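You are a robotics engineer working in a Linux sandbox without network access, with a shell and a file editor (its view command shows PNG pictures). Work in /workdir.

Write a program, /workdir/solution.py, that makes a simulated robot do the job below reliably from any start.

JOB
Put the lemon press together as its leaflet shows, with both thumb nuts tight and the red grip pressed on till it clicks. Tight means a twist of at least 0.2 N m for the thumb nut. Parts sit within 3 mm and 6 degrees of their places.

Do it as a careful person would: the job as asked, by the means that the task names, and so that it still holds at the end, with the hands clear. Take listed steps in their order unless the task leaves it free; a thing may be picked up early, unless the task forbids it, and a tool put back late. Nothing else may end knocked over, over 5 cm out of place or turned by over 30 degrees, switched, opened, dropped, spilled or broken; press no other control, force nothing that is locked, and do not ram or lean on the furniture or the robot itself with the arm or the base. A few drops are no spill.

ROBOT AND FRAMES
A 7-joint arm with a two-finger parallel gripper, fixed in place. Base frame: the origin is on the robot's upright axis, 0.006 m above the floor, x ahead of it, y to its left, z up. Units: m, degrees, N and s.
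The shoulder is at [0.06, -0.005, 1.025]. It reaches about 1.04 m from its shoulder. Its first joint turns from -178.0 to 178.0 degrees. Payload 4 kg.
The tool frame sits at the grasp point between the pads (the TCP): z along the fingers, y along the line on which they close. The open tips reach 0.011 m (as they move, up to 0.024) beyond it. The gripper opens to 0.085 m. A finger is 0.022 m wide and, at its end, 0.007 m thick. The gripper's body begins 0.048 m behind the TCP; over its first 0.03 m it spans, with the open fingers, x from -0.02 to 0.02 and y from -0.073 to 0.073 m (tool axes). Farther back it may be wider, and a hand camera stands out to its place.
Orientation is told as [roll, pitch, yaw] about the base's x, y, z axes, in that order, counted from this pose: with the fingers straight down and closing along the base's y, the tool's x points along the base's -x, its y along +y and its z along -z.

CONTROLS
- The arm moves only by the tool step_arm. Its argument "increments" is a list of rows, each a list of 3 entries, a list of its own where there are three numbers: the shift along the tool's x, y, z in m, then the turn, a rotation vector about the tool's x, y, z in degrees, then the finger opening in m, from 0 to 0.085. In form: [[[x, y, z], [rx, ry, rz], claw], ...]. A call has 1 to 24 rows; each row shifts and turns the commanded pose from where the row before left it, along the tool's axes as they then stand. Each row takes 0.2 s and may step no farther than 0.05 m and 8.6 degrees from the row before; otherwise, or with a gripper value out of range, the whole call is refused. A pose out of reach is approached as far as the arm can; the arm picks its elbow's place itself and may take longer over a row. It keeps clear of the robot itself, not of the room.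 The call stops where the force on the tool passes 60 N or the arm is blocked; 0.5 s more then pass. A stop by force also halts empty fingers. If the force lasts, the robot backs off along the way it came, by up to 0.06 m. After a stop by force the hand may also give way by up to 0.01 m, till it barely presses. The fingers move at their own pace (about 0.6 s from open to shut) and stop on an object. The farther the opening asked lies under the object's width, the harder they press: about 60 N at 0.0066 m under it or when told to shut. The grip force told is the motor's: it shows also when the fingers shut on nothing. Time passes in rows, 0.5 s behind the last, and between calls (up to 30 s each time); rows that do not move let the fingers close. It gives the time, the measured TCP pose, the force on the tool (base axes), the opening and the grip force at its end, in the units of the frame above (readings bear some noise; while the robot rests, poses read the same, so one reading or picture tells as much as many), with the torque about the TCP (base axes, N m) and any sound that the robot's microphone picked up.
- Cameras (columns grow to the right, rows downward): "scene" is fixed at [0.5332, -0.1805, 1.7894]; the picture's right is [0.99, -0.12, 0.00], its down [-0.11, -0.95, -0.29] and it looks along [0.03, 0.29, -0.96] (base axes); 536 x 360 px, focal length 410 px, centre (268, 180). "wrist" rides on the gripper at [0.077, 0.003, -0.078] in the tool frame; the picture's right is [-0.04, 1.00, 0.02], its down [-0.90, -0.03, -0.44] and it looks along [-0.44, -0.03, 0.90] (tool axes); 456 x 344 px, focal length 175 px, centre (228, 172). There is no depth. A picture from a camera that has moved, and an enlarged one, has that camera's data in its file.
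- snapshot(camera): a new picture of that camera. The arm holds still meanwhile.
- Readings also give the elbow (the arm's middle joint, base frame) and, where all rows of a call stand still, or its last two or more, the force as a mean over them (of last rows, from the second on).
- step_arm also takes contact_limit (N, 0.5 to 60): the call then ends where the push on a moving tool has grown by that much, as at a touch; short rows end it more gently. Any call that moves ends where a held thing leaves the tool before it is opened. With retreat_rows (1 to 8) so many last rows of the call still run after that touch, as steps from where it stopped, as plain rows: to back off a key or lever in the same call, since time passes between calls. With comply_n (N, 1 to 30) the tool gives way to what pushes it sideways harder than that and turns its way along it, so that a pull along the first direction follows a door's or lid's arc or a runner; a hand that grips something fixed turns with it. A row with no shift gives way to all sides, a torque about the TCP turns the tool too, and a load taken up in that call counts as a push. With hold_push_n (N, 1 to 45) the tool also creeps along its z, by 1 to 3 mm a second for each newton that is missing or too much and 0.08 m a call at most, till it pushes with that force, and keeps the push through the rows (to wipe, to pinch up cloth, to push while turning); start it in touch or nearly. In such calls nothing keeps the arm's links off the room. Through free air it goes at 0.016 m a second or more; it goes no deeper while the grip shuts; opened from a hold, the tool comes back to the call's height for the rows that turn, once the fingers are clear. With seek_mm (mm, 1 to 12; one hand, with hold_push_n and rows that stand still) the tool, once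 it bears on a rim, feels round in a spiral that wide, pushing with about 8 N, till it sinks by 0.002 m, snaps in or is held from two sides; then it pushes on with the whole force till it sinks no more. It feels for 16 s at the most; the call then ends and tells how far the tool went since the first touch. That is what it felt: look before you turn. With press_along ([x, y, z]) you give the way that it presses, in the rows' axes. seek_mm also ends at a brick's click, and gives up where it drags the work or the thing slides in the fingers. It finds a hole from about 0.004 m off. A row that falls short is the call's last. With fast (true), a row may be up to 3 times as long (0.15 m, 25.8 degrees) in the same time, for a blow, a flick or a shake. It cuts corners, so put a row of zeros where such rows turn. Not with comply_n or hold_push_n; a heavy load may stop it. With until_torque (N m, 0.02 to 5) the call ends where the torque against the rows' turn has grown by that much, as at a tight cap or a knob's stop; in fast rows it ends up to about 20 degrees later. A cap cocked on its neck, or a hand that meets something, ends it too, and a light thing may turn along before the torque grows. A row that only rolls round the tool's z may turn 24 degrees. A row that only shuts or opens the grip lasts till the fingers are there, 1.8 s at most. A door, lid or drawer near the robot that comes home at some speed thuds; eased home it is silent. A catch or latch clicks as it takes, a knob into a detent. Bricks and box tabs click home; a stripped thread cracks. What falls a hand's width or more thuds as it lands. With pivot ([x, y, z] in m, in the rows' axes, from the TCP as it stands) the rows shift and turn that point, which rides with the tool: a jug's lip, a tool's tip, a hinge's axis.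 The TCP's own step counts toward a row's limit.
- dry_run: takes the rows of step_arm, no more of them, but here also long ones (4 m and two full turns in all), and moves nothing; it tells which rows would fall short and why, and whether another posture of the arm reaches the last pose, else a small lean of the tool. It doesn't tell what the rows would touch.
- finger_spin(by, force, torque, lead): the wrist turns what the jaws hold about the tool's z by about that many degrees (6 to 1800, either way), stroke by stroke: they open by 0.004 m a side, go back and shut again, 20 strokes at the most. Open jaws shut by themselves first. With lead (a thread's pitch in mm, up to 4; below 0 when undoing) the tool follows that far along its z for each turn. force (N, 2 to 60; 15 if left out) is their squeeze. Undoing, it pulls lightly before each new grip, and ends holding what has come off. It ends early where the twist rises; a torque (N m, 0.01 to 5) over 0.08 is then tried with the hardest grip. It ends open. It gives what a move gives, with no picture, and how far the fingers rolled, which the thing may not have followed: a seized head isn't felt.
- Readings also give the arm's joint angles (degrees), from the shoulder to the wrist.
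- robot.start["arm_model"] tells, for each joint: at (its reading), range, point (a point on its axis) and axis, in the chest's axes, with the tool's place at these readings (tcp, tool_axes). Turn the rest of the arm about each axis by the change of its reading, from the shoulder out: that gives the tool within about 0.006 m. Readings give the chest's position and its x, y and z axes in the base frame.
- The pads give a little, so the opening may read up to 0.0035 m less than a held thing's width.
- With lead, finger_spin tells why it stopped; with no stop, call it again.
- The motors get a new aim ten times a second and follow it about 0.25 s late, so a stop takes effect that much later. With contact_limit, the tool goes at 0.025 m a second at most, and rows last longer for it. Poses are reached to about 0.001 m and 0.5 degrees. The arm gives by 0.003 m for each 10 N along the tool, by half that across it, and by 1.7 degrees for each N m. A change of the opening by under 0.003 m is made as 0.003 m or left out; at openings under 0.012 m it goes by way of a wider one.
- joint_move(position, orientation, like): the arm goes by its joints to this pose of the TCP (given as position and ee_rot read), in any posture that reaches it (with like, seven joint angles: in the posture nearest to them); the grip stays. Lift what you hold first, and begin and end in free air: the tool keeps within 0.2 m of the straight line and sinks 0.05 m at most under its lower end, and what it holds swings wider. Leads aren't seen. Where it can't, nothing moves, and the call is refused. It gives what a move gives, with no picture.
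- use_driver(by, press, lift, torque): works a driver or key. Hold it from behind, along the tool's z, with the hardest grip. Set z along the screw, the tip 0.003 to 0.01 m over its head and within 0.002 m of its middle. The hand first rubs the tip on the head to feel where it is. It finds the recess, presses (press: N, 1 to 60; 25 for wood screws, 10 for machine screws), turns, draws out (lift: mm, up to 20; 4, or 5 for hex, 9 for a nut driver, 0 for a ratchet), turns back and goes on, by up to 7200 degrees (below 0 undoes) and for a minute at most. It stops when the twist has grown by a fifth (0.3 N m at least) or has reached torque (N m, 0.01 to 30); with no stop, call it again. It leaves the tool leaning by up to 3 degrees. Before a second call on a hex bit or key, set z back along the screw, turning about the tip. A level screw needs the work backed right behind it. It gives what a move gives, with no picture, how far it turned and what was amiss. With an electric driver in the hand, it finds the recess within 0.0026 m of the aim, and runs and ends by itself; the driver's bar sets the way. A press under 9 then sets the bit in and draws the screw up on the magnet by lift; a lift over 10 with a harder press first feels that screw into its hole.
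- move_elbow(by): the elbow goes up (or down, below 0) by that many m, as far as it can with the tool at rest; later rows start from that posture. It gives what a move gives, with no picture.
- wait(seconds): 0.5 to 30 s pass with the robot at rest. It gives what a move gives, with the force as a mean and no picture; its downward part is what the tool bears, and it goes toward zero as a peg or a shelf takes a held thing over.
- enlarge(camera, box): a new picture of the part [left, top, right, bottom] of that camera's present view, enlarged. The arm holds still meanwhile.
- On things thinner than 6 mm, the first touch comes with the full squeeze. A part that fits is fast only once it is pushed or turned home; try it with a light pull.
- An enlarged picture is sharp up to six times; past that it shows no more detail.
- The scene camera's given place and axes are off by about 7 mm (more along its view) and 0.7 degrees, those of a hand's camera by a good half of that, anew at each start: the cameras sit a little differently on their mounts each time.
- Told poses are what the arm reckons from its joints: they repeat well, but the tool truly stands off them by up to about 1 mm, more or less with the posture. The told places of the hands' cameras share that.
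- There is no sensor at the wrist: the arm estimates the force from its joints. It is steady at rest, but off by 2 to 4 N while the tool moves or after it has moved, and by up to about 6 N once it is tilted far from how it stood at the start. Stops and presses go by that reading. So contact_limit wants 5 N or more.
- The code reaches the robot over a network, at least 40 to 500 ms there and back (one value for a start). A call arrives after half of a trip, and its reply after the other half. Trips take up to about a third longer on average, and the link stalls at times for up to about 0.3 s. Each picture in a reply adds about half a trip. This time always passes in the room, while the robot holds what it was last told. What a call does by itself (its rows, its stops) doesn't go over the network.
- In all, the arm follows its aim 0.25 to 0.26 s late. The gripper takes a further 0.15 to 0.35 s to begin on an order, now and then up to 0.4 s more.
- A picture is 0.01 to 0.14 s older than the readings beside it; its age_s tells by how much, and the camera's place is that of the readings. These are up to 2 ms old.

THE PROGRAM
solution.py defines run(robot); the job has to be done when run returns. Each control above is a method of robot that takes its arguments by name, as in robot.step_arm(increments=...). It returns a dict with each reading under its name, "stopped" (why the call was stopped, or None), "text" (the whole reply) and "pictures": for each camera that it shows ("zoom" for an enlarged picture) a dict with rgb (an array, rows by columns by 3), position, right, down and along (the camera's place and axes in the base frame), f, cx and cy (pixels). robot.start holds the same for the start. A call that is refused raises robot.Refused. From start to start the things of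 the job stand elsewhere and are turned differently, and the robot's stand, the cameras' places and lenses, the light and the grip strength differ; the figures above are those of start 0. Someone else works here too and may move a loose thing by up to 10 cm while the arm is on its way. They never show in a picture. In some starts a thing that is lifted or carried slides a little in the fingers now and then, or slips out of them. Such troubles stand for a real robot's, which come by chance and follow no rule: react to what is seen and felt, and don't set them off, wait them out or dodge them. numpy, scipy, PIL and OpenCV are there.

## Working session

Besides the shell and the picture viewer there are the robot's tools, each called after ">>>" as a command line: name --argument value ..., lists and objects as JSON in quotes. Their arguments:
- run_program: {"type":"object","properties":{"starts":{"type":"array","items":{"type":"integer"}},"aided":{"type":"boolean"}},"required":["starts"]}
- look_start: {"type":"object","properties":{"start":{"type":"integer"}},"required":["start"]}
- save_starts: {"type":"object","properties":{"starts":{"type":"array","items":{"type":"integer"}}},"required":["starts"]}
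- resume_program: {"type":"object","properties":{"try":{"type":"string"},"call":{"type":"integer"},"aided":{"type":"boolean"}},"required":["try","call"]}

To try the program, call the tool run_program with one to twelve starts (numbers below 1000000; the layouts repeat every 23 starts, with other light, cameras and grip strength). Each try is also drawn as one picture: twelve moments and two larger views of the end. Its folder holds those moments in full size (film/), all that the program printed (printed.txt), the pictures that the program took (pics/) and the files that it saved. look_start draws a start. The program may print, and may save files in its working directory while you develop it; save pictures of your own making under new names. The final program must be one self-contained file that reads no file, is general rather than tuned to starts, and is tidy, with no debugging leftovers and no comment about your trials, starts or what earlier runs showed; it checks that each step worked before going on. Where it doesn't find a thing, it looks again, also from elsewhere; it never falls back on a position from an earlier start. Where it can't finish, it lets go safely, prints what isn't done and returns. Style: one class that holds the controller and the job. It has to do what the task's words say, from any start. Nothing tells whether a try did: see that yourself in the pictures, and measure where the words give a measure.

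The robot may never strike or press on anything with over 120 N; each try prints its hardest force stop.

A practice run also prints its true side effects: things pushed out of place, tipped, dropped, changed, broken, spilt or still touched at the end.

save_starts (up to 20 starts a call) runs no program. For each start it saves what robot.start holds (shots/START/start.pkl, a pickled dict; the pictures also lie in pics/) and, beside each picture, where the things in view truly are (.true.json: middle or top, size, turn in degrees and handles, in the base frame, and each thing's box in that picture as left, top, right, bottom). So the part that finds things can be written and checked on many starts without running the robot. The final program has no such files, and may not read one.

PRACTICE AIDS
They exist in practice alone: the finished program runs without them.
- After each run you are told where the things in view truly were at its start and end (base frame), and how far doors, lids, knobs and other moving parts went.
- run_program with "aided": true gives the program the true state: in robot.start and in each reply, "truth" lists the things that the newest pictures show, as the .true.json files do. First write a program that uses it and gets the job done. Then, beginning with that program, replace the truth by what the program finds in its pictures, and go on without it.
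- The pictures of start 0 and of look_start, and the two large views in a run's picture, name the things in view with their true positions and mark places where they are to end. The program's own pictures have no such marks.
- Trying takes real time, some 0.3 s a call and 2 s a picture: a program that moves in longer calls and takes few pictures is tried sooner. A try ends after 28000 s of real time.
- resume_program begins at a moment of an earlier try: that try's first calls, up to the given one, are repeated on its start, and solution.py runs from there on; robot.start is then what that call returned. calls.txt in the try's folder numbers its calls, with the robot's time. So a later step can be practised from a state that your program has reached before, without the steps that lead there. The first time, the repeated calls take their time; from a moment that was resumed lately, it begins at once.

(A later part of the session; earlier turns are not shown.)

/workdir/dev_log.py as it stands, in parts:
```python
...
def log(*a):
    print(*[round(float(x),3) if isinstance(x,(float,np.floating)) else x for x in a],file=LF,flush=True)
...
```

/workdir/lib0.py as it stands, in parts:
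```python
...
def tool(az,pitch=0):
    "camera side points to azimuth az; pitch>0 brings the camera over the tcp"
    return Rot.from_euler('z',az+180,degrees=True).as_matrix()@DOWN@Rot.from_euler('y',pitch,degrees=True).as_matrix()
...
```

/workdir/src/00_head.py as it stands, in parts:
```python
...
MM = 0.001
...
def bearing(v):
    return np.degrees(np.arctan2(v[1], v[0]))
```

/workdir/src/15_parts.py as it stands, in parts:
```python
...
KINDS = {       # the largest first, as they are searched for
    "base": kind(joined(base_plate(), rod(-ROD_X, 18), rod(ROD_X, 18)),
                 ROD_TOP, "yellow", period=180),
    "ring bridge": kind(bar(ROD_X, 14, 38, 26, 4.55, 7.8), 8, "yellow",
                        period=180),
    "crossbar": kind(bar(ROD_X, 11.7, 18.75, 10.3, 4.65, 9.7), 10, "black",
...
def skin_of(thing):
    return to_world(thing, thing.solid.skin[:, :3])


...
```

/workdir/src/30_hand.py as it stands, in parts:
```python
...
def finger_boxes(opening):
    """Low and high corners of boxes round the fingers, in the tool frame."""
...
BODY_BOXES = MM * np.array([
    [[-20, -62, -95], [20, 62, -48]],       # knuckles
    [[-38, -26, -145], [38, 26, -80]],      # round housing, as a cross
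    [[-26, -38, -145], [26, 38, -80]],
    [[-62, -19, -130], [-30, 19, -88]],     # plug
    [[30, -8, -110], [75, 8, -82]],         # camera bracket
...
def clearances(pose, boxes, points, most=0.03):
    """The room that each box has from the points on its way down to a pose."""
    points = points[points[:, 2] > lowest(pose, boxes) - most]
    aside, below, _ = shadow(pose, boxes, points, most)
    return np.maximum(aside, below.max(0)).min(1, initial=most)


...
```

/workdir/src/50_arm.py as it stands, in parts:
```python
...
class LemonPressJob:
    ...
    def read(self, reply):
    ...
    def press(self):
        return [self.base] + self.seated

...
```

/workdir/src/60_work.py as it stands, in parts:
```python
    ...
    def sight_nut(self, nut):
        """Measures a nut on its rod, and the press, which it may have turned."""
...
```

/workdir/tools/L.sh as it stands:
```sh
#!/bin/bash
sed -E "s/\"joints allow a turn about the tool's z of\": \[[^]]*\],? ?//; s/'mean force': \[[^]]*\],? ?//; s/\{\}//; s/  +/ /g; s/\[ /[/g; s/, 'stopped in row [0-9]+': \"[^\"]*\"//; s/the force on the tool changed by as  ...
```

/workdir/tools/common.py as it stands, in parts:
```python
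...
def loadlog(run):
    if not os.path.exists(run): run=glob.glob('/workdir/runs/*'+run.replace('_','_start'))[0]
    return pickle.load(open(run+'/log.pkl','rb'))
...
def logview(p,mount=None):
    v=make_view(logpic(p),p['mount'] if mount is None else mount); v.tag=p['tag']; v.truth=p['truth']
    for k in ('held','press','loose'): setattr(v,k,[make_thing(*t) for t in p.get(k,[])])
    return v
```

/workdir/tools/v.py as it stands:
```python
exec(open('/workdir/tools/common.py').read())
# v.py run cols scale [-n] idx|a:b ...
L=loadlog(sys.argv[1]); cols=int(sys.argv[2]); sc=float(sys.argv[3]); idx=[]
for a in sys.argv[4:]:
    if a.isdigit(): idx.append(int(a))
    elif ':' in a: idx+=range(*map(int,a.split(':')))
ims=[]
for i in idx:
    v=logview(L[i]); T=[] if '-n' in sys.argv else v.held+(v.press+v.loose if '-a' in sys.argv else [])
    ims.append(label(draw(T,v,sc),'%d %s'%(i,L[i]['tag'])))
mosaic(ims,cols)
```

View /workdir/pics/m.png

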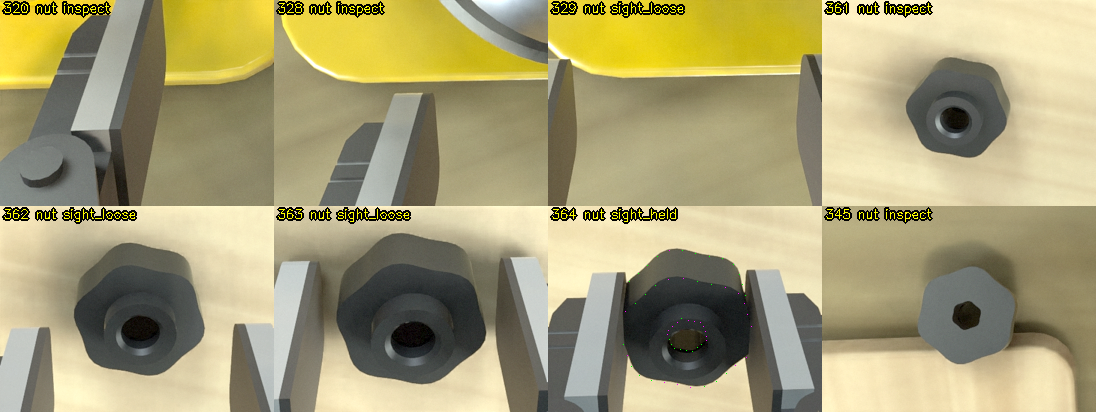

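```bash
cd /workdir && cat > /tmp/st.py <<'E'
import re,glob,numpy as np,collections
D=collections.defaultdict(list)
for f in glob.glob('runs/024_*/log.txt')+glob.glob('runs/015_*/log.txt'):
    for l in open(f):
        m=re.match(r'  (\w+\.\w+) ([a-z ]+) p\d+ .* lean (\d+) sup ([\d.]+) weak ([\d.]+) ev (\d+) vs truth \[([^\]]*)\] tilt (\d+)',l)
        if m and np.linalg.norm(np.array(m[7].split(),float))<4.5 and abs(int(m[3])-int(m[8]))<20: D[m[1],m[2]].append([float(m[i]) for i in (4,5,6)])
for k in sorted(D):
    if k[0] in('inspect.measure','check_seat.measure','sight_loose.fit'):
        a=np.array(D[k]); print(k[0][:9],k[1],len(a),'sup %.2f %.2f weak %.2f %.2f ev %d %d'%tuple(np.percentile(a,[0,50],axis=0).T.ravel()))
E
python3 /tmp/st.py; cat src/00_head.py | sed -n 1,40p; cat src/10_shapes.py
```

```text
check_sea crossbar 28 sup 0.49 0.54 weak 0.32 0.41 ev 142 183
check_sea domed plunger 30 sup 0.42 0.56 weak 0.34 0.49 ev 163 218
check_sea guide bush 26 sup 0.45 0.76 weak 0.42 0.72 ev 65 107
check_sea long sleeve 58 sup 0.54 0.65 weak 0.47 0.59 ev 55 65
check_sea palm grip 18 sup 0.71 0.84 weak 0.68 0.79 ev 77 90
check_sea pip strainer 30 sup 0.50 0.74 weak 0.45 0.72 ev 209 327
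check_sea reamer cone 30 sup 0.47 0.53 weak 0.31 0.43 ev 53 61
check_sea ring bridge 30 sup 0.52 0.67 weak 0.44 0.59 ev 248 318
check_sea short sleeve 57 sup 0.55 0.73 weak 0.42 0.65 ev 28 116
check_sea steel beaker 30 sup 0.54 0.69 weak 0.50 0.65 ev 136 194
check_sea thumb nut 46 sup 0.47 0.69 weak 0.42 0.65 ev 52 71
inspect.m crossbar 14 sup 0.43 0.63 weak 0.38 0.55 ev 164 229
inspect.m domed plunger 16 sup 0.43 0.58 weak 0.30 0.52 ev 59 218
inspect.m guide bush 15 sup 0.55 0.71 weak 0.51 0.67 ev 52 135
inspect.m long sleeve 29 sup 0.56 0.71 weak 0.52 0.67 ev 74 93
inspect.m palm grip 89 sup 0.21 0.60 weak 0.10 0.33 ev 18 60
inspect.m pip strainer 18 sup 0.53 0.76 weak 0.47 0.71 ev 236 346
inspect.m reamer cone 17 sup 0.47 0.62 weak 0.30 0.45 ev 52 67
inspect.m ring bridge 18 sup 0.58 0.74 weak 0.51 0.66 ev 307 392
inspect.m short sleeve 31 sup 0.58 0.76 weak 0.46 0.70 ev 81 134
inspect.m steel beaker 18 sup 0.51 0.71 weak 0.45 0.66 ev 145 202
inspect.m thumb nut 30 sup 0.56 0.72 weak 0.47 0.69 ev 65 83
sight_loo crossbar 28 sup 0.54 0.62 weak 0.41 0.53 ev 92 118
sight_loo domed plunger 32 sup 0.29 0.60 weak 0.21 0.51 ev 40 104
sight_loo guide bush 29 sup 0.59 0.76 weak 0.45 0.70 ev 56 72
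sight_loo long sleeve 58 sup 0.57 0.73 weak 0.41 0.56 ev 36 47
sight_loo palm grip 33 sup 0.64 0.81 weak 0.58 0.74 ev 33 42
sight_loo pip strainer 34 sup 0.71 0.79 weak 0.63 0.73 ev 143 174
sight_loo reamer cone 32 sup 0.37 0.62 weak 0.13 0.45 ev 20 36
sight_loo ring bridge 36 sup 0.70 0.77 weak 0.58 0.67 ev 164 183
sight_loo short sleeve 62 sup 0.59 0.77 weak 0.26 0.67 ev 41 63
sight_loo steel beaker 32 sup 0.52 0.73 weak 0.46 0.68 ev 70 98
sight_loo thumb nut 59 sup 0.52 0.75 weak 0.38 0.65 ev 27 40
"""Assembles the lemon press in the order of its leaflet.

The hand camera is calibrated on a first survey of the table. Every part is
then found and measured by fitting the edges of its model to the pictures: on
the table, in the fingers, and once more in its seat.
"""
import colorsys
import contextlib
import functools
import itertools
from types import SimpleNamespace

import cv2
import numpy as np
from numpy.linalg import inv
from scipy.linalg import eigvalsh
from scipy.sparse import coo_matrix
from scipy.sparse.csgraph import connected_components
from scipy.spatial import cKDTree
from scipy.spatial.transform import Rotation

MM = 0.001
UP = np.array([0.0, 0.0, 1.0])
LEVEL = np.array([1.0, 1.0, 0.0])
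WORK_HEIGHTS = (0.66, 1.05)     # the table and all on it are sought in between
TABLE_HEIGHTS = np.arange(0.68, 0.81, 0.008)
BOARD, RAIL, PEG = 0.0115, 0.019, 0.03      # their heights over the table
SEEN = 0.25     # the share of its edges that has to show of a thing
STILL_ROWS = 2  # let the arm come to rest after a fast move
MOST_ACTIONS = 18   # takes, puts and checks that one step of the leaflet gets


def require(condition, setback):
    if not condition:
        raise RuntimeError(setback)


# ---------------------------------------------------------------- geometry

def unit(v):
# ------------------------------------------------------------------ shapes

def arc(x, y, radius, start=0.0, end=360.0):
    """Points of an arc in mm; a falling angle makes the rim of a hole."""
    angles = np.radians(np.linspace(start, end, 40))
    return np.c_[x + radius * np.cos(angles), y + radius * np.sin(angles)]


def turned(profile, x=0.0, outline=1.0):
    """Solid of revolution about an upright axis at x.

    The profile lists (radius, height, mark) in mm, outward along the foot and
    then up. The mark tells how clearly that rim shows as a line, and outline
    the same for the solid's silhouette.
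    """
    profile = np.array(profile, float)
    corners, centre = profile[:, :2] * MM, np.array([x * MM, 0, 0])
    sides = np.roll(corners, -1, 0) - corners
    normals = unit(sides[:, ::-1] * [1, -1])

    def round_axis(radius, spacing, least):
        count = max(least, int(2 * np.pi * radius / spacing))
        angles = np.arange(count) * 2 * np.pi / count
        return np.c_[np.cos(angles), np.sin(angles), np.zeros(count)]

    rims, flanks, skin = [], [], []
    for i, (radius, height) in enumerate(corners):
        if radius > 0:
            out = round_axis(radius, 2.5 * MM, 24)
            faces = [out * n[0] + UP * n[1] for n in normals[[i - 1, i]]]
            rims.append(np.c_[
                centre + out * radius + UP * height, np.cross(UP, out),
                faces[0], faces[1],
                np.tile([profile[i, 2], outline], (len(out), 1))])
        length = np.linalg.norm(sides[i])
        if radius + abs(sides[i, 0]) == 0:
            continue
        count = int(np.ceil(length / (3 * MM)))
        for share in (np.arange(count) + 0.5) / count:
            r, z = corners[i] + share * sides[i]
            flanks.append([centre[0], 0, z, r, *normals[i], outline])
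            out = round_axis(r, 5 * MM, 6)
            skin.append(np.c_[centre + out * r + UP * z,
                              out * normals[i, 0] + UP * normals[i, 1]])

    def hides(points, eye):
        """Which points have a face of the solid between them and the eye."""
        start = (points - centre)[:, None]
        ray = (eye - points)[:, None]
        nr, nz = normals.T
        level = (corners * normals).sum(1) - nz * start[..., 2]
        slope = -nz * ray[..., 2]
        a = nr ** 2 * (ray[..., :2] ** 2).sum(-1) - slope ** 2 + 1e-18
        b = nr ** 2 * (start * ray)[..., :2].sum(-1) - level * slope
        c = nr ** 2 * (start[..., :2] ** 2).sum(-1) - level ** 2
        square = b * b - a * c
        root = np.sqrt(np.maximum(square, 0))
        hidden = np.zeros(len(points), bool)
        for t in ((root - b) / a, (-root - b) / a):
            hit = start + t[..., None] * ray
            dr = np.hypot(hit[..., 0], hit[..., 1]) - corners[:, 0]
            dz = hit[..., 2] - corners[:, 1]
            along = (dr * sides[:, 0] + dz * sides[:, 1]) / (sides ** 2).sum(1)
            hidden |= ((t > 0) & (t < 1) & (along >= 0) & (along <= 1)
                       & (abs(dr * nr + dz * nz) < 1e-6)).any(1)
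        return hidden

    return SimpleNamespace(rims=np.vstack(rims), flanks=np.array(flanks),
                           skin=np.vstack(skin), hides=hides)


def plate(loops, low, high):
    """Flat solid between two heights; its loops have it on their left."""
    rims, skin = [], []
    for loop in loops:
        loop = np.vstack([loop, loop[:1]])
        run = np.r_[0, np.cumsum(np.linalg.norm(np.diff(loop, axis=0), axis=1))]
        marks = np.linspace(0, run[-1], max(20, int(run[-1] / 3)), False)
        before, at, after = (
            np.c_[np.interp((marks + d) % run[-1], run, loop[:, 0]),
                  np.interp((marks + d) % run[-1], run, loop[:, 1]),
                  0 * marks] * MM for d in (-0.5, 0, 0.5))
        along = unit(after - before)
        out = np.cross(along, UP)
        for height, side, mark in ((low, -1, 0.0), (high, 1, 1.0)):
            rims.append(np.c_[
                at + UP * height * MM, along, out,
                np.tile([0, 0, side, mark, 0.6 + 0.4 * mark], (len(at), 1))])
            skin.append(np.c_[at + UP * (height - side) * MM, out][::2])
    reach, fine = np.abs(np.vstack(loops)).max() + 1, 5
    size = int(2 * reach * fine)
    face = cv2.fillPoly(
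        np.zeros((size, size), np.uint8),
        [np.round((loop + reach) * fine).astype(np.int32) for loop in loops], 1)
    rows, columns = np.nonzero(face[::4 * fine, ::4 * fine])
    skin.append(np.c_[(np.c_[columns, rows] * 4 - reach) * MM,
                      np.tile([high * MM, 0, 0, 1], (len(rows), 1))])

    def hides(points, eye):
        ray = eye - points
        levels = np.linspace(low + 1, high, 4)[:, None] * MM
        t = (levels - points[:, 2]) / (ray[:, 2] + 1e-12)
        hit = (points + t[..., None] * ray)[..., :2] / MM
        cell = np.clip(np.round((hit + reach) * fine), 0, size - 1).astype(int)
        inside = face[cell[..., 1], cell[..., 0]] > 0
        return (inside & (t > 0) & (t < 1)).any(0)

    return SimpleNamespace(rims=np.vstack(rims), flanks=np.zeros((0, 7)),
                           skin=np.vstack(skin), hides=hides)


def wires(lines):
    """Lines, each by its two ends in mm, that show from the side of +x."""
    rims = np.array([np.r_[a + share * (b - a), unit(b - a), 1, 0, 0, 1, 0, 0, 1, 1]
                     for a, b in np.array(lines) * MM
                     for share in np.linspace(0.15, 0.85, 8)])
    return SimpleNamespace(rims=rims, flanks=np.zeros((0, 7)), skin=rims[:, :6],
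                           hides=lambda points, eye: np.zeros(len(points), bool))


def joined(*solids):
    return SimpleNamespace(
        rims=np.vstack([s.rims for s in solids]),
        flanks=np.vstack([s.flanks for s in solids]),
        skin=np.vstack([s.skin for s in solids]),
        hides=lambda points, eye: np.any(
            [s.hides(points, eye) for s in solids], axis=0))


def bar(span, width, boss, bore, hole, height):
    """Bar with a round boss in the middle and a hole for each rod."""
    neck = np.degrees(np.arcsin(width / boss))
    half = np.vstack([arc(span, 0, width, -90, 90),
                      arc(0, 0, boss, neck, 180 - neck)])
    holes = [arc(x, 0, radius, 360, 0)
             for x, radius in ((0, bore), (span, hole), (-span, hole))]
    return plate([np.vstack([half, -half])] + holes, 0, height)


def edges_seen(solid, eye):
    """Points, directions and weights of the lines that an eye sees."""
    rims = solid.rims
    sight = eye - rims[:, :3]
    first = (sight * rims[:, 6:9]).sum(1) > 0
    second = (sight * rims[:, 9:12]).sum(1) > 0
    weight = np.where(first != second, rims[:, 12:].max(1), rims[:, 12] * first)
    lines = [np.c_[rims[:, :6], unit(rims[:, 6:9] + rims[:, 9:12]), weight]]
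    centre = solid.flanks[:, :3]
    radius, nr, nz, mark = solid.flanks[:, 3:].T[:, :, None]
    sight = eye - centre
    cos = (nr * radius - nz * sight[:, 2:]) / (
        nr * np.linalg.norm(sight[:, :2], axis=1, keepdims=True) + 1e-12)
    for side in (-1, 1):
        angle = (np.arctan2(sight[:, 1:2], sight[:, :1])
                 + side * np.arccos(np.clip(cos, -1, 1)))
        out = np.c_[np.cos(angle), np.sin(angle), 0 * angle]
        lines.append(np.c_[centre + out * radius, UP * nr - out * nz,
                           out * nr + UP * nz, mark * (abs(cos) < 0.95)])
    lines = np.vstack(lines)
    lines = lines[lines[:, 9] > 0]
    lines = lines[~solid.hides(lines[:, :3] + 0.2 * MM * lines[:, 6:9], eye)]
    return lines[:, :3], lines[:, 3:6], lines[:, 9]
```

```bash
cd /workdir && cat > /tmp/c47.py <<'E'
exec(open('/workdir/tools/common.py').read())
L=loadlog('024_47')
for i in (329,332,335):
    v=logview(L[i]); print(i,v.tool[:3,3],'z',v.tool[:3,2],'x',v.tool[:3,0],'base truth',L[i]['truth']['lemon press base'][0]['centre'],L[i]['truth']['lemon press base'][0]['yaw'],v.press[0].pose[:3,3],bearing(v.press[0].pose[:,0]))
    boxes=np.vstack([BODY_BOXES,finger_boxes(v.opening)])
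    for t in v.press:
        c=clearances(v.tool,boxes,skin_of(t))/MM
        if c.min()<29: print('   ',t.name,c.round())
print([ (n,t[0]['centre'],t[0]['size']) for n,t in L[335]['truth'].items() if n not in KINDS])
E
python3 /tmp/c47.py; ls runs/024_start47/film
```

```text
329 [0.4836 0.3252 0.8027] z [ 0.3255  0.1622 -0.9316] x [0.8362 0.4108 0.3636] base truth [0.556, 0.307, 0.828] -64.0 [0.5988 0.3132 0.7368] 76.58097511884533
    crossbar [30. 30. 30. 30. 30. 26. 30. 30. 30. 30. 30. 30. 30. 30. 30.]
332 [0.4861 0.3281 0.8091] z [ 0.31    0.1718 -0.935 ] x [0.8265 0.4375 0.3543] base truth [0.556, 0.307, 0.828] -64.0 [0.5988 0.3132 0.7368] 76.58097511884533
    crossbar [30. 30. 30. 30. 30. 25. 30. 30. 30. 30. 30. 30. 30. 30. 30.]
335 [0.4865 0.3285 0.8099] z [ 0.2987  0.1651 -0.94  ] x [0.832  0.4378 0.3412] base truth [0.556, 0.307, 0.828] -64.0 [0.5988 0.3132 0.7368] 76.58097511884533
    crossbar [30. 30. 30. 30. 30. 25. 30. 30. 30. 30. 30. 30. 30. 30. 30.]
00_0s.png
01_39s.png
02_112s.png
03_166s.png
04_234s.png
05_323s.png
06_498s.png
07_685s.png
08_852s.png
09_998s.png
10_1230s.png
11_1396s.pngTraceback (most recent call last):
  File "/tmp/c47.py", line 9, in <module>
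    print([ (n,t[0]['centre'],t[0]['size']) for n,t in L[335]['truth'].items() if n not in KINDS])
                              ~~~~^^^^^^^^
KeyError: 'size'
```

```bash
cd /workdir && cat tools/N.sh; sed -n 502,960p runs/024_start47/log.txt | grep "crossbar\|nutz\|turn_nut" | sed 's/  sight_nut.best_fit //; s/ lean 0//; s/roll<turn_nut//' | cut -c1-150 | awk 'NR>60' | tail -90
```

```text
#!/bin/bash
# N.sh runs/X : compact nut log
bash /workdir/tools/L.sh $1 | python3 -c "
import sys,re
out=''
for l in sys.stdin:
    if l.startswith(('=====','!!!!!')) and 'nut' in l: out+='\n'+l.strip()+'\n'
    elif 'turn_nut' in l:
        m=re.search(r'#(\d+) .* n(\d+) .* o([\d.]+) .*T (\S+) w (\S+)(.*)',l); out+=' |n%s o%s T%s%s'%(*m.groups()[1:4],re.sub(r'.*row (\d+): the (\w+).*',r'STOP\1\2',m[6].strip()))
    elif 'sight_nut' in l:
        if 'crossbar' in l: out+=' b%.1f'%(float(re.search(r'r=\[\S+ \S+ (\S+) ?\]',l)[1])-4)
    elif 'nutz' in l: out+=' z'+l.split()[1]
print(out)"
crossbar p288 d=[0.3 0.1 0. ] r=[ 0.  -0.  -0.2] sup 0.10 weak 0.06 ev 8 vs truth [39.   5.8 -0.8] tilt 0
  nutz 1.8
#680 t852  n20 [583.9 249.9 934.8] e[-0.8  0.2  0.1] 1.0 F[-3 -1 -2] o26.8 g76 T 0.0 w -38.7 
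crossbar p289 d=[-4.6  0.3  0. ] r=[-0.   0.   3.5] sup 0.06 weak 0.03 ev 5 vs truth [34.1  6.1 -0.8] tilt 0
  nutz 1.6
#682 t855  n10 [584.6 250.3 934.6] e[-0.1  0.6  0.2] 1.3 F[ 1  2 -1] o26.8 g75 T 0.0 w -108.2 
crossbar p290 d=[ 4.4 -0.9  0. ] r=[ 0.  -0.  -4.3] sup 0.42 weak 0.34 ev 7 vs truth [43.1  4.8 -0.8] tilt 0
  nutz 1.1
crossbar p291 d=[ 4.1 -1.3  0. ] r=[ 0.  -0.  -4.6] sup 0.04 weak 0.03 ev 4 vs truth [51.5  2.3 -0.8] tilt 0
  nutz 1.1
#691 t866  n3 [584.4 249.6 935. ] e[-0.1 -0.1  8.5] 0.6 F[ 1 -1 12] o27.2 g69 T 0.1 w 54.5 
crossbar p292 d=[-4.5  0.7  0. ] r=[-0.   0.   3.6] sup 0.05 weak 0.03 ev 5 vs truth [42.9  4.4 -0.8] tilt 0
  nutz 0.9
#693 t868  n3 [584.4 249.6 935. ] e[-0.1 -0.1  8.5] 0.2 F[ 1 -1 12] o27.2 g69 T 0.04 w 49.5 
crossbar p293 d=[-0.1 -0.2  0. ] r=[-0.   0.   0.8] sup 0.06 weak 0.03 ev 5 vs truth [47.4  3.4 -0.8] tilt 0
  nutz 0.9
#695 t869  n3 [584.3 249.6 935. ] e[-0.2 -0.1  8.5] 0.4 F[ 1 -1 12] o27.2 g69 T -0.06 w 44.6 
crossbar p294 d=[ 4.3 -1.5  0. ] r=[ 0.  -0.  -3.5] sup 0.06 weak 0.03 ev 5 vs truth [51.8  2.2 -0.8] tilt 0
  nutz 0.6
#697 t870  n3 [584.3 249.6 935. ] e[-0.2 -0.1  8.5] 0.3 F[ 0 -1 12] o27.2 g69 T 0.01 w 39.8 
crossbar p295 d=[ 8.9 -3.4  0. ] r=[ 0.  -0.  -7.8] sup 0.04 weak 0.03 ev 5 vs truth [56.4  0.3 -0.8] tilt 0
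  nutz 0.9
#699 t872  n3 [584.3 249.6 935. ] e[-0.2 -0.1  8.5] 0.5 F[ 1 -1 12] o27.2 g69 T -0.01 w 35.2 
crossbar p296 d=[12.6 -5.4  0. ] r=[  0.   -0.  -11.8] sup 0.03 weak 0.02 ev 4 vs truth [60.1 -1.7 -0.8] tilt 0
  nutz 0.5
#701 t873  n3 [584.4 249.5 935. ] e[-0.1 -0.2  8.5] 0.5 F[ 1 -1 10] o27.2 g68 T 0.06 w 30.6 
crossbar p297 d=[ 0.2 -0.2  0. ] r=[-0.   0.   0.8] sup 0.05 weak 0.03 ev 4 vs truth [47.7  3.5 -0.8] tilt 0
  nutz 0.9
#703 t875  n3 [584.5 249.6 935. ] e[ 0.  -0.1  8.5] 0.5 F[ 0 -2 12] o27.2 g68 T 0.02 w 25.6 
crossbar p298 d=[-4.7  1.3  0. ] r=[-0.   0.   3.9] sup 0.05 weak 0.04 ev 4 vs truth [42.8  5.  -0.8] tilt 0
  nutz 0.8
#705 t876  n3 [584.4 249.6 934.9] e[-0.1 -0.1  8.4] 0.6 F[ 1 -2 10] o26.8 g69 T 0.1 w 21.0 
crossbar p299 d=[ 4.  -1.5  0. ] r=[ 0.  -0.  -3.9] sup 0.05 weak 0.04 ev 5 vs truth [51.5  2.2 -0.8] tilt 0
  nutz 0.9
#707 t878  n3 [584.5 249.5 934.9] e[ 0.  -0.2  8.4] 0.7 F[ 0 -2 12] o26.8 g68 T 0.04 w 16.4 
crossbar p300 d=[ 8.7 -3.4  0. ] r=[ 0.  -0.  -7.5] sup 0.07 weak 0.05 ev 6 vs truth [56.2  0.3 -0.8] tilt 0
  nutz 0.9
#709 t879  n3 [584.6 249.5 934.8] e[ 0.1 -0.2  8.3] 1.1 F[ 0 -2 10] o27.2 g69 T 0.1 w 12.0 
crossbar p301 d=[12.7 -5.4  0. ] r=[  0.   -0.  -10.3] sup 0.08 weak 0.04 ev 7 vs truth [60.1 -1.7 -0.8] tilt 0
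  nutz 0.7
#711 t880  n3 [584.6 249.4 934.8] e[ 0.1 -0.3  8.3] 1.1 F[ 1 -3 11] o27.2 g68 T 0.03 w 6.9 
crossbar p302 d=[-4.4  1.3  0. ] r=[-0.   0.   2.9] sup 0.08 weak 0.02 ev 7 vs truth [43.   4.9 -0.8] tilt 0
  nutz 0.7
#713 t882  n3 [584.5 249.4 934.8] e[ 0.  -0.3  8.3] 1.1 F[ 1 -2 11] o26.8 g69 T 0.11 w 1.9 
crossbar p303 d=[ 4.6 -1.9  0. ] r=[ 0. -0. -4.] sup 0.06 weak 0.03 ev 5 vs truth [52.   1.8 -0.8] tilt 0
  nutz 0.8
crossbar p304 d=[12.7 -5.4  0. ] r=[  0.  -0. -11.] sup 0.19 weak 0.14 ev 5 vs truth [60.2 -1.7 -0.8] tilt 0
  nutz 1.1
#722 t892  n2 [584.2 250.  934.2] e[-0.3  0.3 -0.3] 0.3 F[ 0  0 -1] o28.0 g78 T -0.11 w 106.1 
crossbar p305 d=[12.8 -5.3  0. ] r=[  0.   -0.  -11.7] sup 0.11 weak 0.05 ev 6 vs truth [60.2 -1.6 -0.8] tilt 0
  nutz 0.8
#724 t893  n2 [584.3 250.  934.2] e[-0.2  0.3 -0.3] 0.4 F[2 0 0] o28.0 g78 T 0.04 w 94.4 
crossbar p306 d=[12.3 -5.3  0. ] r=[  0.   -0.  -11.2] sup 0.08 weak 0.03 ev 6 vs truth [59.8 -1.6 -0.8] tilt 0
  nutz 0.9
#726 t894  n2 [584.3 250.1 934.2] e[-0.2  0.4 -0.3] 0.5 F[ 2  1 -1] o28.0 g78 T 0.07 w 82.8 
crossbar p307 d=[-4.   1.4  0. ] r=[-0.   0.   3.9] sup 0.08 weak 0.06 ev 6 vs truth [43.4  5.1 -0.8] tilt 0
  nutz 0.9
#728 t896  n2 [584.4 250.1 934.1] e[-0.1  0.4 -0.4] 0.3 F[ 0  0 -3] o28.0 g77 T 0.22 w 71.2 
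crossbar p308 d=[12.6 -5.2  0. ] r=[  0.  -0. -11.] sup 0.06 weak 0.04 ev 5 vs truth [60.1 -1.5 -0.8] tilt 0
  nutz 0.7
#731 t898  n3 [584.4 250.2 934.1] e[-0.1  0.5  7.6] 0.8 F[ 0 -1 10] o28.0 g78 T 0.16 w 66.5 
crossbar p309 d=[-4.1  1.3  0. ] r=[-0.   0.   4.6] sup 0.06 weak 0.03 ev 5 vs truth [43.3  5.  -0.8] tilt 0
  nutz 0.7
#733 t900  n3 [584.4 250.2 934.1] e[-0.1  0.5  7.6] 0.7 F[ 0  0 10] o28.0 g77 T 0.32 w 61.7 
crossbar p310 d=[ 0.1 -0.4  0. ] r=[-0.   0.   1.2] sup 0.04 weak 0.03 ev 4 vs truth [47.6  3.3 -0.8] tilt 0
  nutz 0.7
#735 t901  n3 [584.5 250.2 934.1] e[0.  0.5 7.6] 0.9 F[ 0  1 12] o28.0 g77 T 0.24 w 57.2 
crossbar p311 d=[-4.   1.3  0. ] r=[-0.   0.   4.2] sup 0.05 weak 0.03 ev 4 vs truth [43.4  4.9 -0.8] tilt 0
  nutz 0.4
#737 t903  n3 [584.4 250.2 934.1] e[-0.1  0.5  7.6] 0.9 F[ 0 -1 11] o28.0 g78 T 0.02 w 52.3 
crossbar p312 d=[-4.1  1.4  0. ] r=[-0.   0.   3.5] sup 0.06 weak 0.03 ev 5 vs truth [43.3  5.1 -0.8] tilt 0
  nutz 0.4
#739 t905  n3 [584.3 250.2 934.1] e[-0.2  0.5  7.6] 1.0 F[3 1 6] o28.0 g78 T 0.26 w 47.1 
crossbar p313 d=[0.6 0.2 0. ] r=[-0.   0.   0.2] sup 0.06 weak 0.03 ev 5 vs truth [48.1  3.9 -0.8] tilt 0
  nutz 0.4
#741 t907  n3 [584.4 250.2 934. ] e[-0.1  0.5  7.5] 0.8 F[ 1 -2 10] o28.0 g78 T 0.1 w 42.1 
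crossbar p314 d=[-4.4  1.3  0. ] r=[-0.   0.   5.2] sup 0.04 weak 0.02 ev 4 vs truth [43.1  5.  -0.8] tilt 0
  nutz 0.7
#743 t909  n3 [584.5 250.2 934. ] e[0.  0.5 7.5] 1.2 F[-2 -3 11] o28.0 g78 T 0.35 w 37.8 
crossbar p315 d=[-4.4  1.2  0. ] r=[-0.   0.   3.4] sup 0.04 weak 0.02 ev 4 vs truth [43.   4.9 -0.8] tilt 0
  nutz 0.5
#745 t911  n3 [584.4 250.2 933.8] e[-0.1  0.5  7.3] 1.0 F[ 1 -2 11] o28.0 g78 T 0.14 w 32.8 
crossbar p316 d=[13.  -5.6  0. ] r=[  0.   -0.  -11.2] sup 0.05 weak 0.04 ev 5 vs truth [60.4 -1.9 -0.8] tilt 0
  nutz 0.6
#747 t912  n3 [584.5 250.2 933.8] e[0.  0.5 7.3] 5.1 F[ 0  2 -1] o28.0 g78 T 0.18 w 32.1 {'stopped': 'stopped in row 2: the torque grew by the amount 
crossbar p317 d=[-0.   0.2  0. ] r=[-0.  0.  0.] sup 0.04 weak 0.02 ev 4 vs truth [47.5  3.9 -0.8] tilt 0
  nutz 0.6
#749 t913  n3 [584.1 249.8 933.8] e[-0.4 -0.4 -0. ] 3.5 F[-1  0 -1] o28.0 g78 T 0.04 w 30.7 {'stopped': 'stopped in row 3: the torque grew by the amou
crossbar p318 d=[ 0.1 -0.   0. ] r=[ 0.  -0.  -0.3] sup 0.03 weak 0.02 ev 3 vs truth [47.6  3.6 -0.8] tilt 0
  nutz 0.6
```

```bash
cd /workdir; cat > /tmp/st.py <<'E'
import re,glob,numpy as np,collections
for f in sorted(glob.glob('runs/024_*/log.txt')):
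    A=[]
    for l in open(f):
        m=re.match(r'  sight_nut.best_fit crossbar p(\d+) .* r=\[([^\]]*)\] lean (\d+) sup ([\d.]+) weak ([\d.]+) ev (\d+) vs truth \[([^\]]*)\]',l)
        if m: A.append([int(m[1]),float(m[2].split()[2])-4,float(m[4]),float(m[5]),int(m[6]),np.linalg.norm(np.array(m[7].split(),float)[:2])])
    if not A: continue
    A=np.array(A); acc=A[A[:,2]>.25]; bad=acc[acc[:,5]>1.8]; good=acc[acc[:,5]<=1.8]
    print(f[5:16],len(A),'acc',len(acc),'good ev pct',np.percentile(good[:,4],[0,10,25,50]),'bad:',[tuple(b.round(2)) for b in bad][:9].__repr__().replace('np.float64',''))
E
python3 /tmp/st.py; python3 tools/v.py 024_47 4 0.6 -a 262 263 264 265 266 267 268 269
```

```text
024_start29 117 acc 117 good ev pct [ 8.   11.9  14.25 28.5 ] bad: [((601.0), (0.7), (0.41), (0.14), (29.0), (2.11)), ((650.0), (-0.2), (0.32), (0.11), (24.0), (2.05)), ((651.0), (-0.1), (0.31), (0.08), (25.0), (1.84)), ((703.0), (0.2), (0.39), (0.11), (31.0), (1.91)), ((706.0), (0.1), (0.5), (0.27), (12.0), (1.84)), ((726.0), (0.0), (0.45), (0.11), (32.0), (1.84)), ((727.0), (0.0), (0.46), (0.12), (34.0), (1.92))]
024_start33 111 acc 111 good ev pct [10.  16.  23.5 37. ] bad: []
024_start34 127 acc 127 good ev pct [11.  15.  20.5 36. ] bad: []
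024_start46 166 acc 166 good ev pct [ 9. 14. 17. 25.] bad: []
024_start47 230 acc 153 good ev pct [ 7. 12. 14. 24.] bad: [((236.0), (-5.1), (0.54), (0.34), (11.0), (4.55)), ((251.0), (0.2), (0.5), (0.32), (11.0), (4.58)), ((252.0), (1.1), (0.27), (0.12), (11.0), (4.52)), ((258.0), (-16.0), (0.26), (0.07), (10.0), (22.17)), ((274.0), (-11.8), (0.3), (0.16), (9.0), (34.97)), ((290.0), (-8.3), (0.42), (0.34), (7.0), (43.37))]
024_start49 114 acc 114 good ev pct [ 9.  14.  23.5 35.5] bad: [((297.0), (-0.4), (0.56), (0.25), (49.0), (1.84)), ((298.0), (0.6), (0.66), (0.56), (14.0), (2.55)), ((300.0), (-0.6), (0.58), (0.25), (49.0), (1.89)), ((301.0), (0.4), (0.62), (0.49), (13.0), (2.4)), ((303.0), (-0.1), (0.57), (0.23), (47.0), (1.89)), ((304.0), (0.4), (0.62), (0.53), (13.0), (2.33)), ((306.0), (-0.5), (0.58), (0.21), (26.0), (2.42)), ((307.0), (0.6), (0.67), (0.56), (12.0), (2.48)), ((310.0), (0.4), (0.6), (0.54), (13.0), (2.05))]
024_start50 136 acc 136 good ev pct [10.  15.5 21.  35.5] bad: []
```

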